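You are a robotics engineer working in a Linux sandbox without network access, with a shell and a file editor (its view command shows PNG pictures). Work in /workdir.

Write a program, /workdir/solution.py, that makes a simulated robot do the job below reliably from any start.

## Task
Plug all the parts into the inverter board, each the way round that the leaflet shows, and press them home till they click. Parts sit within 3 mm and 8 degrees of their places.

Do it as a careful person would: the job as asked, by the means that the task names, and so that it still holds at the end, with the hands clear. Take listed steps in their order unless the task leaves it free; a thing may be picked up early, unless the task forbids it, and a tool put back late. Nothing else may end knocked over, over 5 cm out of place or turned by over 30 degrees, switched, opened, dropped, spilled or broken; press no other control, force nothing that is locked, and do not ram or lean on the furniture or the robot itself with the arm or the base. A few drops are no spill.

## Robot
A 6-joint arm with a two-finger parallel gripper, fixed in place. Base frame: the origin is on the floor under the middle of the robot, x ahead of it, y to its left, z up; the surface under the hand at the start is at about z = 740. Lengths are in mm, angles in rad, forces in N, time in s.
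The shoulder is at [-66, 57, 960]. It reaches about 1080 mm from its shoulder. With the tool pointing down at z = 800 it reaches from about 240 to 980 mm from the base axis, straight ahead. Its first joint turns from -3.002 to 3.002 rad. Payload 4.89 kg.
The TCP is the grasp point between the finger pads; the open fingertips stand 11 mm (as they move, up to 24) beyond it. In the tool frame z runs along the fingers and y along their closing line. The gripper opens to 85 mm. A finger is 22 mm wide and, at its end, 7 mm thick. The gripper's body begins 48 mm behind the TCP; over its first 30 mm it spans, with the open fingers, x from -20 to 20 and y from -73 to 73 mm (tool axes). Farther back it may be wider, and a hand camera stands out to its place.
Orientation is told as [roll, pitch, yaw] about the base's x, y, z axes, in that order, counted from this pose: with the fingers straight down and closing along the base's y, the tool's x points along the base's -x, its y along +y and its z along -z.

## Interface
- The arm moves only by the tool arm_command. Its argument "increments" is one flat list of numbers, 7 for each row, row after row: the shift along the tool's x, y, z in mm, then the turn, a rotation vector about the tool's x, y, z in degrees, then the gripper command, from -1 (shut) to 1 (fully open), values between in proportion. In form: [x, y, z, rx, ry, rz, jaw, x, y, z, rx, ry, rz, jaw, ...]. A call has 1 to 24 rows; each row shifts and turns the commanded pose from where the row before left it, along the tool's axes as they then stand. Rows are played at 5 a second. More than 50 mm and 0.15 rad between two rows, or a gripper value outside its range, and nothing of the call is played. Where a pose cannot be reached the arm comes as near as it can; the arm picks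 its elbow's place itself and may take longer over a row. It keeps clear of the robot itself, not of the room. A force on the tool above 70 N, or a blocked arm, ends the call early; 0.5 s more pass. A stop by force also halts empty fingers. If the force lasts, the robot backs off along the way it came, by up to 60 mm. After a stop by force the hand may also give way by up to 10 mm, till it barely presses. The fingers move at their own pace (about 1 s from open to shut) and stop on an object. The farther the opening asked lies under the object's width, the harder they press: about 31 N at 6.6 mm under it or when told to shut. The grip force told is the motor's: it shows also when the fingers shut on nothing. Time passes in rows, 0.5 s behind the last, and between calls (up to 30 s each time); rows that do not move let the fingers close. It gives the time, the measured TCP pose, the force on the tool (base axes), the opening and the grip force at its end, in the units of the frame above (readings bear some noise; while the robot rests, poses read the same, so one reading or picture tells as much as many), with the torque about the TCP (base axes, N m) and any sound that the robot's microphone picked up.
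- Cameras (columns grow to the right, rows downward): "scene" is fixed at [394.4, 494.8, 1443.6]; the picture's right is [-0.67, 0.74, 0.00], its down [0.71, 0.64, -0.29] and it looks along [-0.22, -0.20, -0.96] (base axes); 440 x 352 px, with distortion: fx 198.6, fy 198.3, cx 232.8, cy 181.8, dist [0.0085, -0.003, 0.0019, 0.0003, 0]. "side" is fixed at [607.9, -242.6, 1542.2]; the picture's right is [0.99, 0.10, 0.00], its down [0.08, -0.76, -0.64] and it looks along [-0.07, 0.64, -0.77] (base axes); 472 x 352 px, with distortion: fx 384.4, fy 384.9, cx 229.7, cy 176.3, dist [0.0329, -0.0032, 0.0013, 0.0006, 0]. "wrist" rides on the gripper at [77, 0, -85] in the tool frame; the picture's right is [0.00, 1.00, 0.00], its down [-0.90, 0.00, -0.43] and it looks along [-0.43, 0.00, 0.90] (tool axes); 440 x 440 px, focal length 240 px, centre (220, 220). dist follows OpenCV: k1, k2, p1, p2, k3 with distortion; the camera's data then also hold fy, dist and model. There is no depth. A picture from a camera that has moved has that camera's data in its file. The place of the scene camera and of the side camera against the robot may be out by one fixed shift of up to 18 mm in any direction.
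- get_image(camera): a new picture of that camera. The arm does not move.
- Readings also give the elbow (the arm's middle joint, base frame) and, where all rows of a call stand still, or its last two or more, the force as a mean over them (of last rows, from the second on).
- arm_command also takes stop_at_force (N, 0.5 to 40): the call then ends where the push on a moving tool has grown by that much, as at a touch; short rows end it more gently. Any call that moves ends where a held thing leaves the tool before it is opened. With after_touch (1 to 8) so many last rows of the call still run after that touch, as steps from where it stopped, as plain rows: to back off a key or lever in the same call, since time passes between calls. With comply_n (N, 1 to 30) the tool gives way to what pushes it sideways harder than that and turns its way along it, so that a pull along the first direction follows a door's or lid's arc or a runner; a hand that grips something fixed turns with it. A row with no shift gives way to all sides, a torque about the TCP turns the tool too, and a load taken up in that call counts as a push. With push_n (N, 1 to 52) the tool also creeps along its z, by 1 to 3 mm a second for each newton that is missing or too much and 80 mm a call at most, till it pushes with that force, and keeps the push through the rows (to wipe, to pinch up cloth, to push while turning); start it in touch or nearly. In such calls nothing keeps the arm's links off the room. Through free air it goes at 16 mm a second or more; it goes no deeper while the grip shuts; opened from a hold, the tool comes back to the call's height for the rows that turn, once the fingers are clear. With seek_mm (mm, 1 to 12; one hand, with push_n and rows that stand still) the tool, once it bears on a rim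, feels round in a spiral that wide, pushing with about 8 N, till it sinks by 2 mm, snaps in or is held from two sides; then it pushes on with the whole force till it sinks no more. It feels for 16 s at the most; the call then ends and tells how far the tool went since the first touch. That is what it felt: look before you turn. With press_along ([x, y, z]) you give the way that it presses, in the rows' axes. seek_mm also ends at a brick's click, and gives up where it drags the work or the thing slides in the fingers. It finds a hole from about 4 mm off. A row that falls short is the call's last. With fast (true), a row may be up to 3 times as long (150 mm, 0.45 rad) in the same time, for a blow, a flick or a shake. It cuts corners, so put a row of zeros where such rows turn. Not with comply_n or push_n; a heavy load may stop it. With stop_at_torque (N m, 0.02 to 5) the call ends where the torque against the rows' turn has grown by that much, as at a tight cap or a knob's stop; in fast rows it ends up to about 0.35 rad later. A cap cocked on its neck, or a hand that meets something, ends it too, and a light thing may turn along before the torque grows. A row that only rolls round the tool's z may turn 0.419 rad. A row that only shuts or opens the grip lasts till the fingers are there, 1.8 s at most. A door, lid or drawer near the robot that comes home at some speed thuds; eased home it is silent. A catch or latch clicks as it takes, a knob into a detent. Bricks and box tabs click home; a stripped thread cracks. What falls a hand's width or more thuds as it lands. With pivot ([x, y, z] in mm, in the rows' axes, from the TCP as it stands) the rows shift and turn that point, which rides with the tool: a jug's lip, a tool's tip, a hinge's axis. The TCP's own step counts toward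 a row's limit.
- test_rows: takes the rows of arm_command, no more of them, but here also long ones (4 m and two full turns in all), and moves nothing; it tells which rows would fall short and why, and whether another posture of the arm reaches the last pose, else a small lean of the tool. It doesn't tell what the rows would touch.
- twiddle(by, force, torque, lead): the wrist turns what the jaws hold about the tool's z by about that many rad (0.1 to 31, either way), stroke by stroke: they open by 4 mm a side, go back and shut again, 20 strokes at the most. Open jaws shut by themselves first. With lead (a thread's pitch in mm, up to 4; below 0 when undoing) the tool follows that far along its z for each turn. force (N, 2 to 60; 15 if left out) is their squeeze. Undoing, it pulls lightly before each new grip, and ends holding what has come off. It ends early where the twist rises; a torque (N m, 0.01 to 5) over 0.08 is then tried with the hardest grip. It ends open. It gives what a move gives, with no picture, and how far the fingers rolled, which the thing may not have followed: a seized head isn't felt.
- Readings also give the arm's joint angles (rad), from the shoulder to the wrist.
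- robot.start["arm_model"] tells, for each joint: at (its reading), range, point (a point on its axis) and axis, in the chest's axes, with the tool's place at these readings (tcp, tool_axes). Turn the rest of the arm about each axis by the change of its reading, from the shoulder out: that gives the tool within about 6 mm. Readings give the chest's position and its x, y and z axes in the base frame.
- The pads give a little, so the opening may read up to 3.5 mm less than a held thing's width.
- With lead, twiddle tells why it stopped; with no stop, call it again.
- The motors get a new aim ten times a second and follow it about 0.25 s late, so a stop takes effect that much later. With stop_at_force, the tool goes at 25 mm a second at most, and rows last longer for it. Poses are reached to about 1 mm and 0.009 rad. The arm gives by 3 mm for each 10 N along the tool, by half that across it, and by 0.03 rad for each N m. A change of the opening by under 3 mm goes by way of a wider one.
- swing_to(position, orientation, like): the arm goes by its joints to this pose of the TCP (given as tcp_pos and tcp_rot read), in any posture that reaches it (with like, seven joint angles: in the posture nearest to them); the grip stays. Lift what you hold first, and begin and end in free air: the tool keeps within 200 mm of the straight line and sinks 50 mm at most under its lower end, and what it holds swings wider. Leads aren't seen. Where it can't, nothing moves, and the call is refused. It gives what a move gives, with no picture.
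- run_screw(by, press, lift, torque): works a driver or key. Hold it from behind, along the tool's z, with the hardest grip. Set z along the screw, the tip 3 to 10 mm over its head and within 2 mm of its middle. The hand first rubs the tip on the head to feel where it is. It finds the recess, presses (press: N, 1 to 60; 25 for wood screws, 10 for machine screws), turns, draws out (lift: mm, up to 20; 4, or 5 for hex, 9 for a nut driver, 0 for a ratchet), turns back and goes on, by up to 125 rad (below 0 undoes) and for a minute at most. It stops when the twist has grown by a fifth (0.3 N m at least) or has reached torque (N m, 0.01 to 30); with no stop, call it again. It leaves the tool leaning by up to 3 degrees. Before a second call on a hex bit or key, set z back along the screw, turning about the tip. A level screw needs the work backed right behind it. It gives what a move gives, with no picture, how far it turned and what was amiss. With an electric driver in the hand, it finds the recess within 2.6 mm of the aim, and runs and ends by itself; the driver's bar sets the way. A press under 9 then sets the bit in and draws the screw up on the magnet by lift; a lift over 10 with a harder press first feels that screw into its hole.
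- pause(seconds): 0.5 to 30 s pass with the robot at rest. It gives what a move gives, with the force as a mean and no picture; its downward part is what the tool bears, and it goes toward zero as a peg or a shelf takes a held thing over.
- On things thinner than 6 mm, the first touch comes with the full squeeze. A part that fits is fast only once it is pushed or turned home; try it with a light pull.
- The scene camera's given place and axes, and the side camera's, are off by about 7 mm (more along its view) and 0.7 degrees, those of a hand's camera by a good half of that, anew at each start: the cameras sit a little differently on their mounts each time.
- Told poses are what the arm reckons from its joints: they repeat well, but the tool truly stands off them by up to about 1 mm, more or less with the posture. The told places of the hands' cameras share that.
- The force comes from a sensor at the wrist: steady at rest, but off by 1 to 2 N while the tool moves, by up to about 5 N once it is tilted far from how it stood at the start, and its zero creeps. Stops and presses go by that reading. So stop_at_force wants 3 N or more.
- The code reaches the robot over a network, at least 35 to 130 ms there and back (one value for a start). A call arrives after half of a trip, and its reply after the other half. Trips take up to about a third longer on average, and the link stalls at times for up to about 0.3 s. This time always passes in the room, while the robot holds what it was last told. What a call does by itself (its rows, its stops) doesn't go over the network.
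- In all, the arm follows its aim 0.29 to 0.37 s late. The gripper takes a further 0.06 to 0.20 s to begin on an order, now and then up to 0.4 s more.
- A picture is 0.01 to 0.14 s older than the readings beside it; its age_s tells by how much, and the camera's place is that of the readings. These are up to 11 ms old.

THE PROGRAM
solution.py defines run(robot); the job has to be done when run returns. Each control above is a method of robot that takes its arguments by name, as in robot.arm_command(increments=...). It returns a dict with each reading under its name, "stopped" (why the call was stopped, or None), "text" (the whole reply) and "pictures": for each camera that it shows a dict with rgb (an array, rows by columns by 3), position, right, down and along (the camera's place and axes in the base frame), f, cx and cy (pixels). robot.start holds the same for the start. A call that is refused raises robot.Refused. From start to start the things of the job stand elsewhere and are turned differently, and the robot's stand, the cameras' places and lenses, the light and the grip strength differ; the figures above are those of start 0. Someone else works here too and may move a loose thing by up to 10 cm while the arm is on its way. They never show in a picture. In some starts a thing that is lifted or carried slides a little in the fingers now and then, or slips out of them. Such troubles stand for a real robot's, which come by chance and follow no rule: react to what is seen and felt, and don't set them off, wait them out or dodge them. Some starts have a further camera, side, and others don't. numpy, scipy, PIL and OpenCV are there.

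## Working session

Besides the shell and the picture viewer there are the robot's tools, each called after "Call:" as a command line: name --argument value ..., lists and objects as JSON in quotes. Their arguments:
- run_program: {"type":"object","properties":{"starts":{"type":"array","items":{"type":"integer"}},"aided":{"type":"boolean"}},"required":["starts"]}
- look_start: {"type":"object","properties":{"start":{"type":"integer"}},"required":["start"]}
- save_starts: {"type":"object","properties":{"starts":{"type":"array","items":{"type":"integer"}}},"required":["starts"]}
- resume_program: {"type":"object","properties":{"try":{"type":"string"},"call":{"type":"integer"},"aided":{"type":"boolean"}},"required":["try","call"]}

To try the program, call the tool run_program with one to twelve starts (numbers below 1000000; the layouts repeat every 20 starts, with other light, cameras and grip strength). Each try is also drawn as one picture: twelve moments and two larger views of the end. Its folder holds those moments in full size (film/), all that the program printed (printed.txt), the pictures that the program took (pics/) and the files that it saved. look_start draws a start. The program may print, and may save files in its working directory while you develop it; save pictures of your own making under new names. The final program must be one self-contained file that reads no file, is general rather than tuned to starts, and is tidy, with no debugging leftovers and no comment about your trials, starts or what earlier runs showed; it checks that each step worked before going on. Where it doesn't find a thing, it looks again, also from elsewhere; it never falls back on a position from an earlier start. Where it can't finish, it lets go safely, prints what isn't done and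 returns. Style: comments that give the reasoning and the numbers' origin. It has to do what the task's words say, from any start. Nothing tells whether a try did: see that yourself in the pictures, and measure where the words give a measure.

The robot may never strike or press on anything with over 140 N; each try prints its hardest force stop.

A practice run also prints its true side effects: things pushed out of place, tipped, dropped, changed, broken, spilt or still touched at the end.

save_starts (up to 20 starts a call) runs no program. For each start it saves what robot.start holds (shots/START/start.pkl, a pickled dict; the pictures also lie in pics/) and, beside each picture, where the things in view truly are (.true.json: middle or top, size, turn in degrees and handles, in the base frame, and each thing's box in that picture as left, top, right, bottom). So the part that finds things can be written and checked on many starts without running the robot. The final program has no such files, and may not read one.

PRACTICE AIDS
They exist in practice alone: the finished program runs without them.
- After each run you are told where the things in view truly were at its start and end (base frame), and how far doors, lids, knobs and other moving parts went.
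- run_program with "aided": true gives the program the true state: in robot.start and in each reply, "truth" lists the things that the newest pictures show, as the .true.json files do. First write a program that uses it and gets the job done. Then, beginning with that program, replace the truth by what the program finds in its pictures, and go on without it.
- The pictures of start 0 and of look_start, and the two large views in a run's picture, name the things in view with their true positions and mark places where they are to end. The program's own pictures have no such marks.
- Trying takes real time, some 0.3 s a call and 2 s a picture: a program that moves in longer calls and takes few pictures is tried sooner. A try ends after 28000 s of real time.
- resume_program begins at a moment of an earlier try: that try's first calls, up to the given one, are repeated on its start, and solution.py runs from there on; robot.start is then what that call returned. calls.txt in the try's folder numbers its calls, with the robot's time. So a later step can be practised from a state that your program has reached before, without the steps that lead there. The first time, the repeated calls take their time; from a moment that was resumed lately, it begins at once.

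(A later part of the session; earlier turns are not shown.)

Call:
run_program --starts '[0,7,3,10]' --aided true

```text
start 0: the program ran to its end; ended at 345 s after 261 calls; force stops 0; side effects: none; picture: runs/004_start0/film.png
truly, at the start (base frame, mm): gate driver card middle [555.0, 555.0, 771.0], turned -45.0 degrees; gate driver card middle [505.0, 604.0, 771.0], turned -45.0 degrees; gate driver card middle [838.0, 272.0, 771.0], turned -45.0 degrees; gate driver card middle [887.0, 223.0, 771.0], turned -45.0 degrees; round capacitor middle [255.0, 595.0, 763.0], turned 130.0 degrees; round capacitor middle [428.0, 436.0, 771.0], turned -130.0 degrees; round capacitor middle [614.0, 551.0, 771.0], turned -11.0 degrees; ring choke middle [927.0, 294.0, 757.0], turned 3.0 degrees; current sensor middle [744.0, 103.0, 755.0], turned -104.0 degrees; control card middle [749.0, 169.0, 774.0], turned -45.0 degrees; black relay middle [710.0, 140.0, 765.0], turned 50.0 degrees; yellow fuse middle [515.0, 269.0, 752.0], turned 102.0 degrees; yellow fuse middle [358.0, 659.0, 744.0], turned 101.0 degrees; orange terminal block middle [341.0, 454.0, 763.0], turned -135.0 degrees; green terminal block middle [786.0, 378.0, 763.0], turned -136.0 degrees
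truly, at the end (base frame, mm): gate driver card middle [555.0, 555.0, 771.0], turned -45.0 degrees; gate driver card middle [505.0, 604.0, 771.0], turned -45.0 degrees; gate driver card middle [838.0, 272.0, 771.0], turned -45.0 degrees; gate driver card middle [887.0, 223.0, 771.0], turned -45.0 degrees; round capacitor middle [255.0, 595.0, 763.0], turned 130.0 degrees; round capacitor middle [428.0, 436.0, 771.0], turned -130.0 degrees; round capacitor middle [614.0, 551.0, 771.0], turned -11.0 degrees; ring choke middle [927.0, 294.0, 757.0], turned 3.0 degrees; current sensor middle [744.0, 103.0, 755.0], turned -104.0 degrees; control card middle [749.0, 169.0, 774.0], turned -45.0 degrees; black relay middle [710.0, 140.0, 765.0], turned 50.0 degrees; yellow fuse middle [515.0, 269.0, 752.0], turned 102.0 degrees; yellow fuse middle [358.0, 659.0, 744.0], turned 101.0 degrees; orange terminal block middle [341.0, 454.0, 763.0], turned -135.0 degrees; green terminal block middle [786.0, 378.0, 763.0], turned -136.0 degrees; inverter kit board middle [658.0, 375.0, 750.0], turned -45.0 degrees

start 7: the program ran to its end; ended at 209 s after 160 calls; force stops 0; side effects: none; picture: runs/004_start7/film.png
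truly, at the start (base frame, mm): gate driver card middle [50.0, 685.0, 771.0], turned 0.0 degrees; gate driver card middle [-20.0, 685.0, 771.0], turned 0.0 degrees; gate driver card middle [450.0, 685.0, 771.0], turned 0.0 degrees; gate driver card middle [520.0, 685.0, 771.0], turned 0.0 degrees; round capacitor middle [66.0, 763.0, 771.0], turned 149.0 degrees; round capacitor middle [-54.0, 775.0, 771.0], turned 52.0 degrees; round capacitor middle [127.0, 428.0, 755.0], turned -2.0 degrees; ring choke middle [543.0, 518.0, 757.0], turned 156.0 degrees; current sensor middle [533.0, 774.0, 755.0], turned 135.0 degrees; control card middle [460.0, 550.0, 774.0], turned 0.0 degrees; black relay middle [372.0, 421.0, 754.0], turned -71.0 degrees; yellow fuse middle [-96.0, 460.0, 752.0], turned -91.0 degrees; yellow fuse middle [198.0, 746.0, 752.0], turned 130.0 degrees; orange terminal block middle [177.0, 707.0, 763.0], turned 54.0 degrees; green terminal block middle [387.0, 678.0, 763.0], turned 176.0 degrees; inverter main board middle [250.0, 570.0, 770.0], turned 0.0 degrees
truly, at the end (base frame, mm): gate driver card middle [50.0, 685.0, 771.0], turned 0.0 degrees; gate driver card middle [-20.0, 685.0, 771.0], turned 0.0 degrees; gate driver card middle [450.0, 685.0, 771.0], turned 0.0 degrees; gate driver card middle [520.0, 685.0, 771.0], turned 0.0 degrees; round capacitor middle [66.0, 763.0, 771.0], turned 149.0 degrees; round capacitor middle [-54.0, 775.0, 771.0], turned 52.0 degrees; round capacitor middle [127.0, 428.0, 755.0], turned -2.0 degrees; ring choke middle [543.0, 518.0, 757.0], turned 156.0 degrees; current sensor middle [461.0, 751.0, 755.0], turned 133.0 degrees; control card middle [460.0, 550.0, 774.0], turned 0.0 degrees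; black relay middle [372.0, 421.0, 754.0], turned -71.0 degrees; yellow fuse middle [-96.0, 460.0, 752.0], turned -91.0 degrees; yellow fuse middle [198.0, 746.0, 752.0], turned 130.0 degrees; orange terminal block middle [177.0, 707.0, 763.0], turned 54.0 degrees; green terminal block middle [387.0, 678.0, 763.0], turned 176.0 degrees; inverter main board middle [250.0, 570.0, 770.0], turned 0.0 degrees

start 3: the program ran to its end; ended at 162 s after 128 calls; force stops 0; side effects: none; picture: runs/004_start3/film.png
truly, at the start (base frame, mm): gate driver card middle [685.0, -50.0, 771.0], turned -90.0 degrees; gate driver card middle [685.0, 20.0, 771.0], turned -90.0 degrees; gate driver card middle [685.0, -450.0, 771.0], turned -90.0 degrees; gate driver card middle [685.0, -520.0, 771.0], turned -90.0 degrees; round capacitor middle [492.0, -25.0, 771.0], turned -171.0 degrees; round capacitor middle [706.0, -128.0, 771.0], turned -47.0 degrees; round capacitor middle [780.0, 8.0, 771.0], turned 144.0 degrees; ring choke middle [491.0, -602.0, 757.0], turned 31.0 degrees; current sensor middle [722.0, -268.0, 755.0], turned 13.0 degrees; control card middle [550.0, -460.0, 774.0], turned -90.0 degrees; black relay middle [747.0, -416.0, 765.0], turned 155.0 degrees; yellow fuse middle [728.0, -177.0, 752.0], turned 131.0 degrees; yellow fuse middle [627.0, 159.0, 747.0], turned -62.0 degrees; orange terminal block middle [429.0, -82.0, 750.0], turned -115.0 degrees; green terminal block middle [704.0, -681.0, 755.0], turned 124.0 degrees; inverter main board middle [570.0, -250.0, 770.0], turned -90.0 degrees
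truly, at the end (base frame, mm): gate driver card middle [685.0, -50.0, 771.0], turned -90.0 degrees; gate driver card middle [685.0, 20.0, 771.0], turned -90.0 degrees; gate driver card middle [685.0, -450.0, 771.0], turned -90.0 degrees; gate driver card middle [685.0, -520.0, 771.0], turned -90.0 degrees; round capacitor middle [492.0, -25.0, 771.0], turned -171.0 degrees; round capacitor middle [706.0, -128.0, 771.0], turned -47.0 degrees; round capacitor middle [780.0, 8.0, 771.0], turned 144.0 degrees; ring choke middle [491.0, -602.0, 757.0], turned 31.0 degrees; current sensor middle [722.0, -268.0, 755.0], turned 13.0 degrees; control card middle [550.0, -460.0, 774.0], turned -90.0 degrees; black relay middle [747.0, -416.0, 765.0], turned 155.0 degrees; yellow fuse middle [728.0, -177.0, 752.0], turned 131.0 degrees; yellow fuse middle [627.0, 159.0, 747.0], turned -62.0 degrees; orange terminal block middle [429.0, -82.0, 750.0], turned -115.0 degrees; green terminal block middle [704.0, -681.0, 755.0], turned 124.0 degrees; inverter main board middle [570.0, -250.0, 770.0], turned -90.0 degrees

start 10: the program ran to its end; ended at 170 s after 135 calls; force stops 0; side effects: none; picture: runs/004_start10/film.png
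truly, at the start (base frame, mm): gate driver card middle [519.0, 520.0, 771.0], turned -45.0 degrees; gate driver card middle [470.0, 569.0, 771.0], turned -45.0 degrees; gate driver card middle [802.0, 237.0, 771.0], turned -45.0 degrees; gate driver card middle [852.0, 187.0, 771.0], turned -45.0 degrees; round capacitor middle [382.0, 390.0, 771.0], turned -103.0 degrees; round capacitor middle [624.0, 526.0, 771.0], turned 91.0 degrees; round capacitor middle [555.0, 550.0, 771.0], turned 125.0 degrees; ring choke middle [897.0, 273.0, 757.0], turned 16.0 degrees; current sensor middle [716.0, 17.0, 755.0], turned 176.0 degrees; control card middle [714.0, 134.0, 774.0], turned -45.0 degrees; black relay middle [780.0, -94.0, 757.0], turned -22.0 degrees; yellow fuse middle [296.0, 582.0, 748.0], turned -78.0 degrees; yellow fuse middle [492.0, 490.0, 755.0], turned 167.0 degrees; orange terminal block middle [248.0, 499.0, 763.0], turned 32.0 degrees; green terminal block middle [714.0, 181.0, 756.0], turned -58.0 degrees
truly, at the end (base frame, mm): gate driver card middle [519.0, 520.0, 771.0], turned -45.0 degrees; gate driver card middle [470.0, 569.0, 771.0], turned -45.0 degrees; gate driver card middle [802.0, 237.0, 771.0], turned -45.0 degrees; gate driver card middle [852.0, 187.0, 771.0], turned -45.0 degrees; round capacitor middle [382.0, 390.0, 771.0], turned -103.0 degrees; round capacitor middle [624.0, 526.0, 771.0], turned 91.0 degrees; round capacitor middle [555.0, 550.0, 771.0], turned 125.0 degrees; ring choke middle [897.0, 273.0, 757.0], turned 16.0 degrees; current sensor middle [716.0, 17.0, 755.0], turned 176.0 degrees; control card middle [714.0, 134.0, 774.0], turned -45.0 degrees; black relay middle [780.0, -94.0, 757.0], turned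 -22.0 degrees; yellow fuse middle [296.0, 582.0, 748.0], turned -78.0 degrees; yellow fuse middle [492.0, 490.0, 755.0], turned 167.0 degrees; orange terminal block middle [248.0, 499.0, 763.0], turned 32.0 degrees; green terminal block middle [714.0, 181.0, 756.0], turned -58.0 degrees; inverter main board middle [580.0, 297.0, 770.0], turned -45.0 degrees
```

```bash
cd /workdir; cat > dv.py <<'E'
import pickle,cv2,numpy as np
from base0 import *
def load(d): return pickle.load(open(f'/workdir/runs/{d}/log.pkl','rb'))
up=lambda im,f:cv2.resize(im,None,fx=f,fy=f,interpolation=cv2.INTER_CUBIC)
def gam(im,g=0.7): return (255*(im/255.)**g).astype(np.uint8)
def grid(ims,n):
    h=max(i.shape[0] for i in ims);w=max(i.shape[1] for i in ims)
    ims=[cv2.copyMakeBorder(i,0,h-i.shape[0],0,w-i.shape[1],cv2.BORDER_CONSTANT) for i in ims]
    while len(ims)%n: ims.append(np.zeros_like(ims[0]))
    return np.vstack([np.hstack(ims[i:i+n]) for i in range(0,len(ims),n)])
def im_of(l): return np.ascontiguousarray(l[1]['pictures']['wrist']['rgb'][:,:,::-1])
E
python3 -c "
from dv import *
L=load('004_start0')
from collections import Counter
for s in (0,7,3,10): print(Counter(l[0] for l in load(f'004_start{s}')))
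ims=[im_of(l) for l in L if l[0]=='leaf']
cv2.imwrite('v/a.png',grid([up(gam(i[110:330,100:340][::-1,::-1]),2.6) for i in ims],3))
"
```

```text
Counter({'nest': 12, 'leaf': 9, 'boardc': 9, 'gate driver card': 9, 'round capacitor': 9, 'current sensor': 9, 'control card': 9, 'black relay': 9, 'yellow fuse': 9, 'orange terminal block': 9, 'board': 8, 'green terminal block': 8, 'ring choke': 3, 'over': 1})
Counter({'nest': 12, 'boardc': 9, 'round capacitor': 9, 'ring choke': 9, 'black relay': 9, 'yellow fuse': 9, 'board': 8, 'current sensor': 3, 'over': 1})
Counter({'nest': 12, 'boardc': 9, 'ring choke': 9, 'yellow fuse': 9, 'orange terminal block': 9, 'board': 7, 'over': 1})
Counter({'nest': 12, 'boardc': 9, 'current sensor': 9, 'yellow fuse': 9, 'green terminal block': 9, 'board': 8, 'over': 1, 'ring choke': 1})
```

View /workdir/v/a.png

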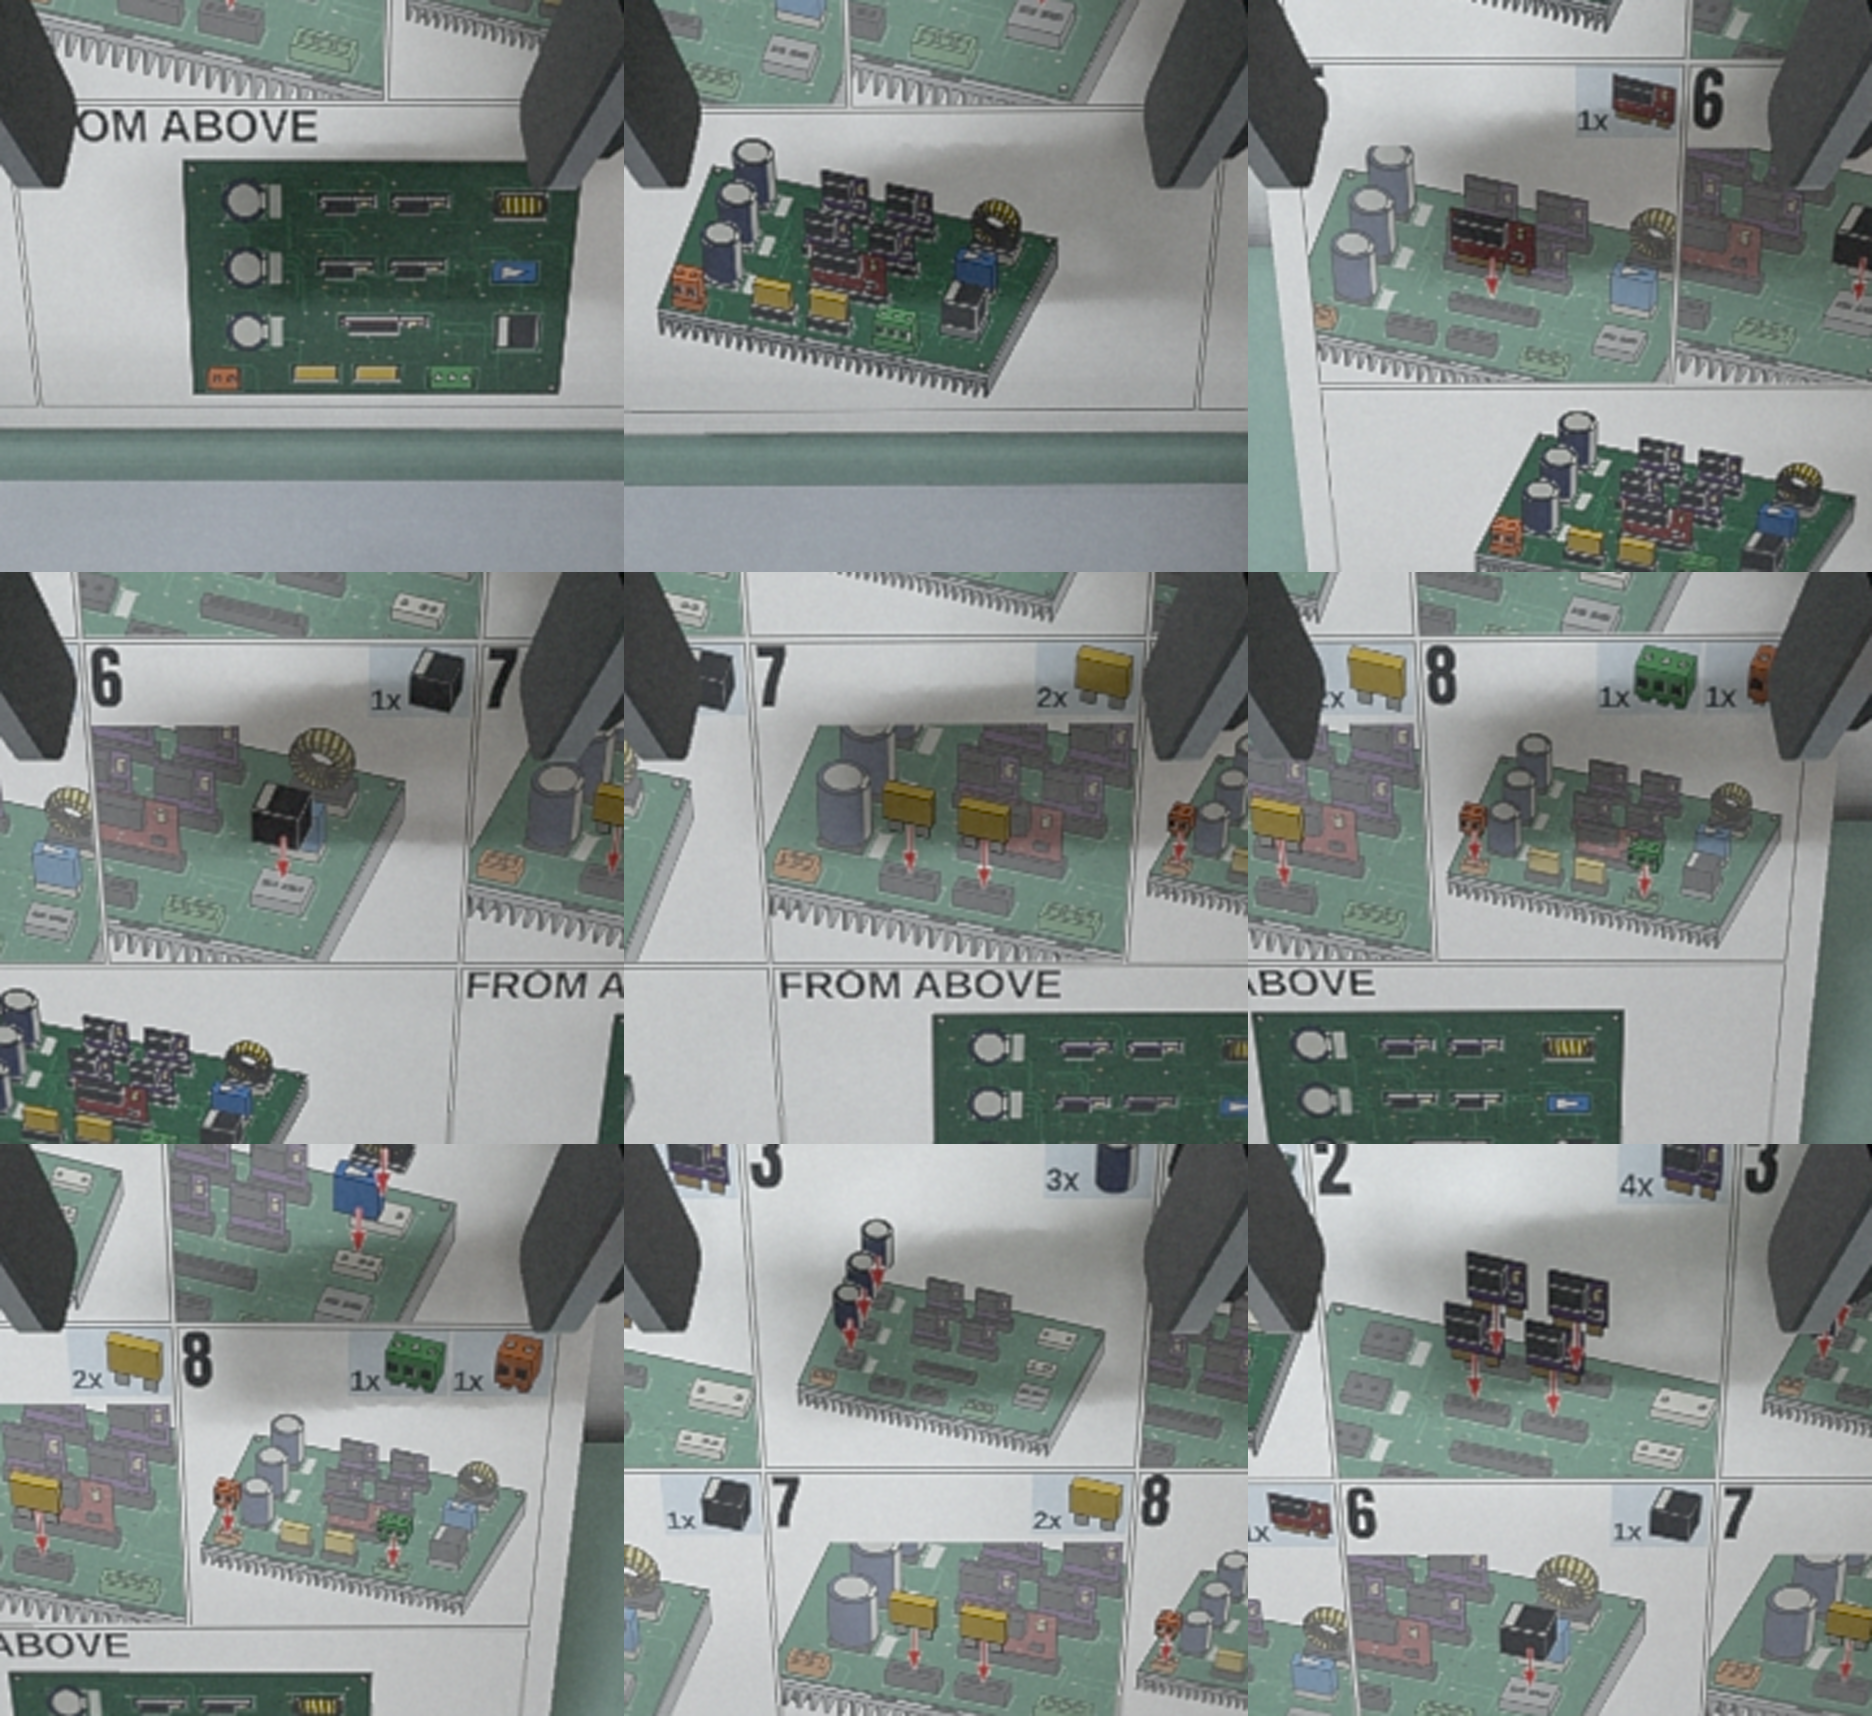

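```bash
cd /workdir; cat > sh.py <<'E'
import sys
from dv import *
def crops(d,name,h=62,f=3.1):
    return [up(gam(im_of(l)[220-h:220+h,220-h:220+h][::-1,::-1],0.6),f) for l in load(d) if l[0]==name]
if __name__=='__main__':
    out=[]
    for a in sys.argv[2:]:
        d,n,idx=a.split(':'); c=crops('004_start'+d,n); out+=[c[int(i)] for i in idx]
    cv2.imwrite(sys.argv[1],grid(out,5))
E
python3 sh.py v/a.png "0:gate driver card:02468" "0:control card:02468" "0:round capacitor:02468" "7:round capacitor:01357"
python3 sh.py v/b.png "0:black relay:02468" "7:black relay:01357" "0:current sensor:02468" "10:current sensor:01357"
python3 sh.py v/c.png "0:yellow fuse:02468" "3:ring choke:01357" "7:ring choke:02468" "0:orange terminal block:02468" 
python3 sh.py v/d.png "3:orange terminal block:01357" "0:green terminal block:01357" "10:green terminal block:02468" "10:yellow fuse:02468" 
```

```text
(no output)
```

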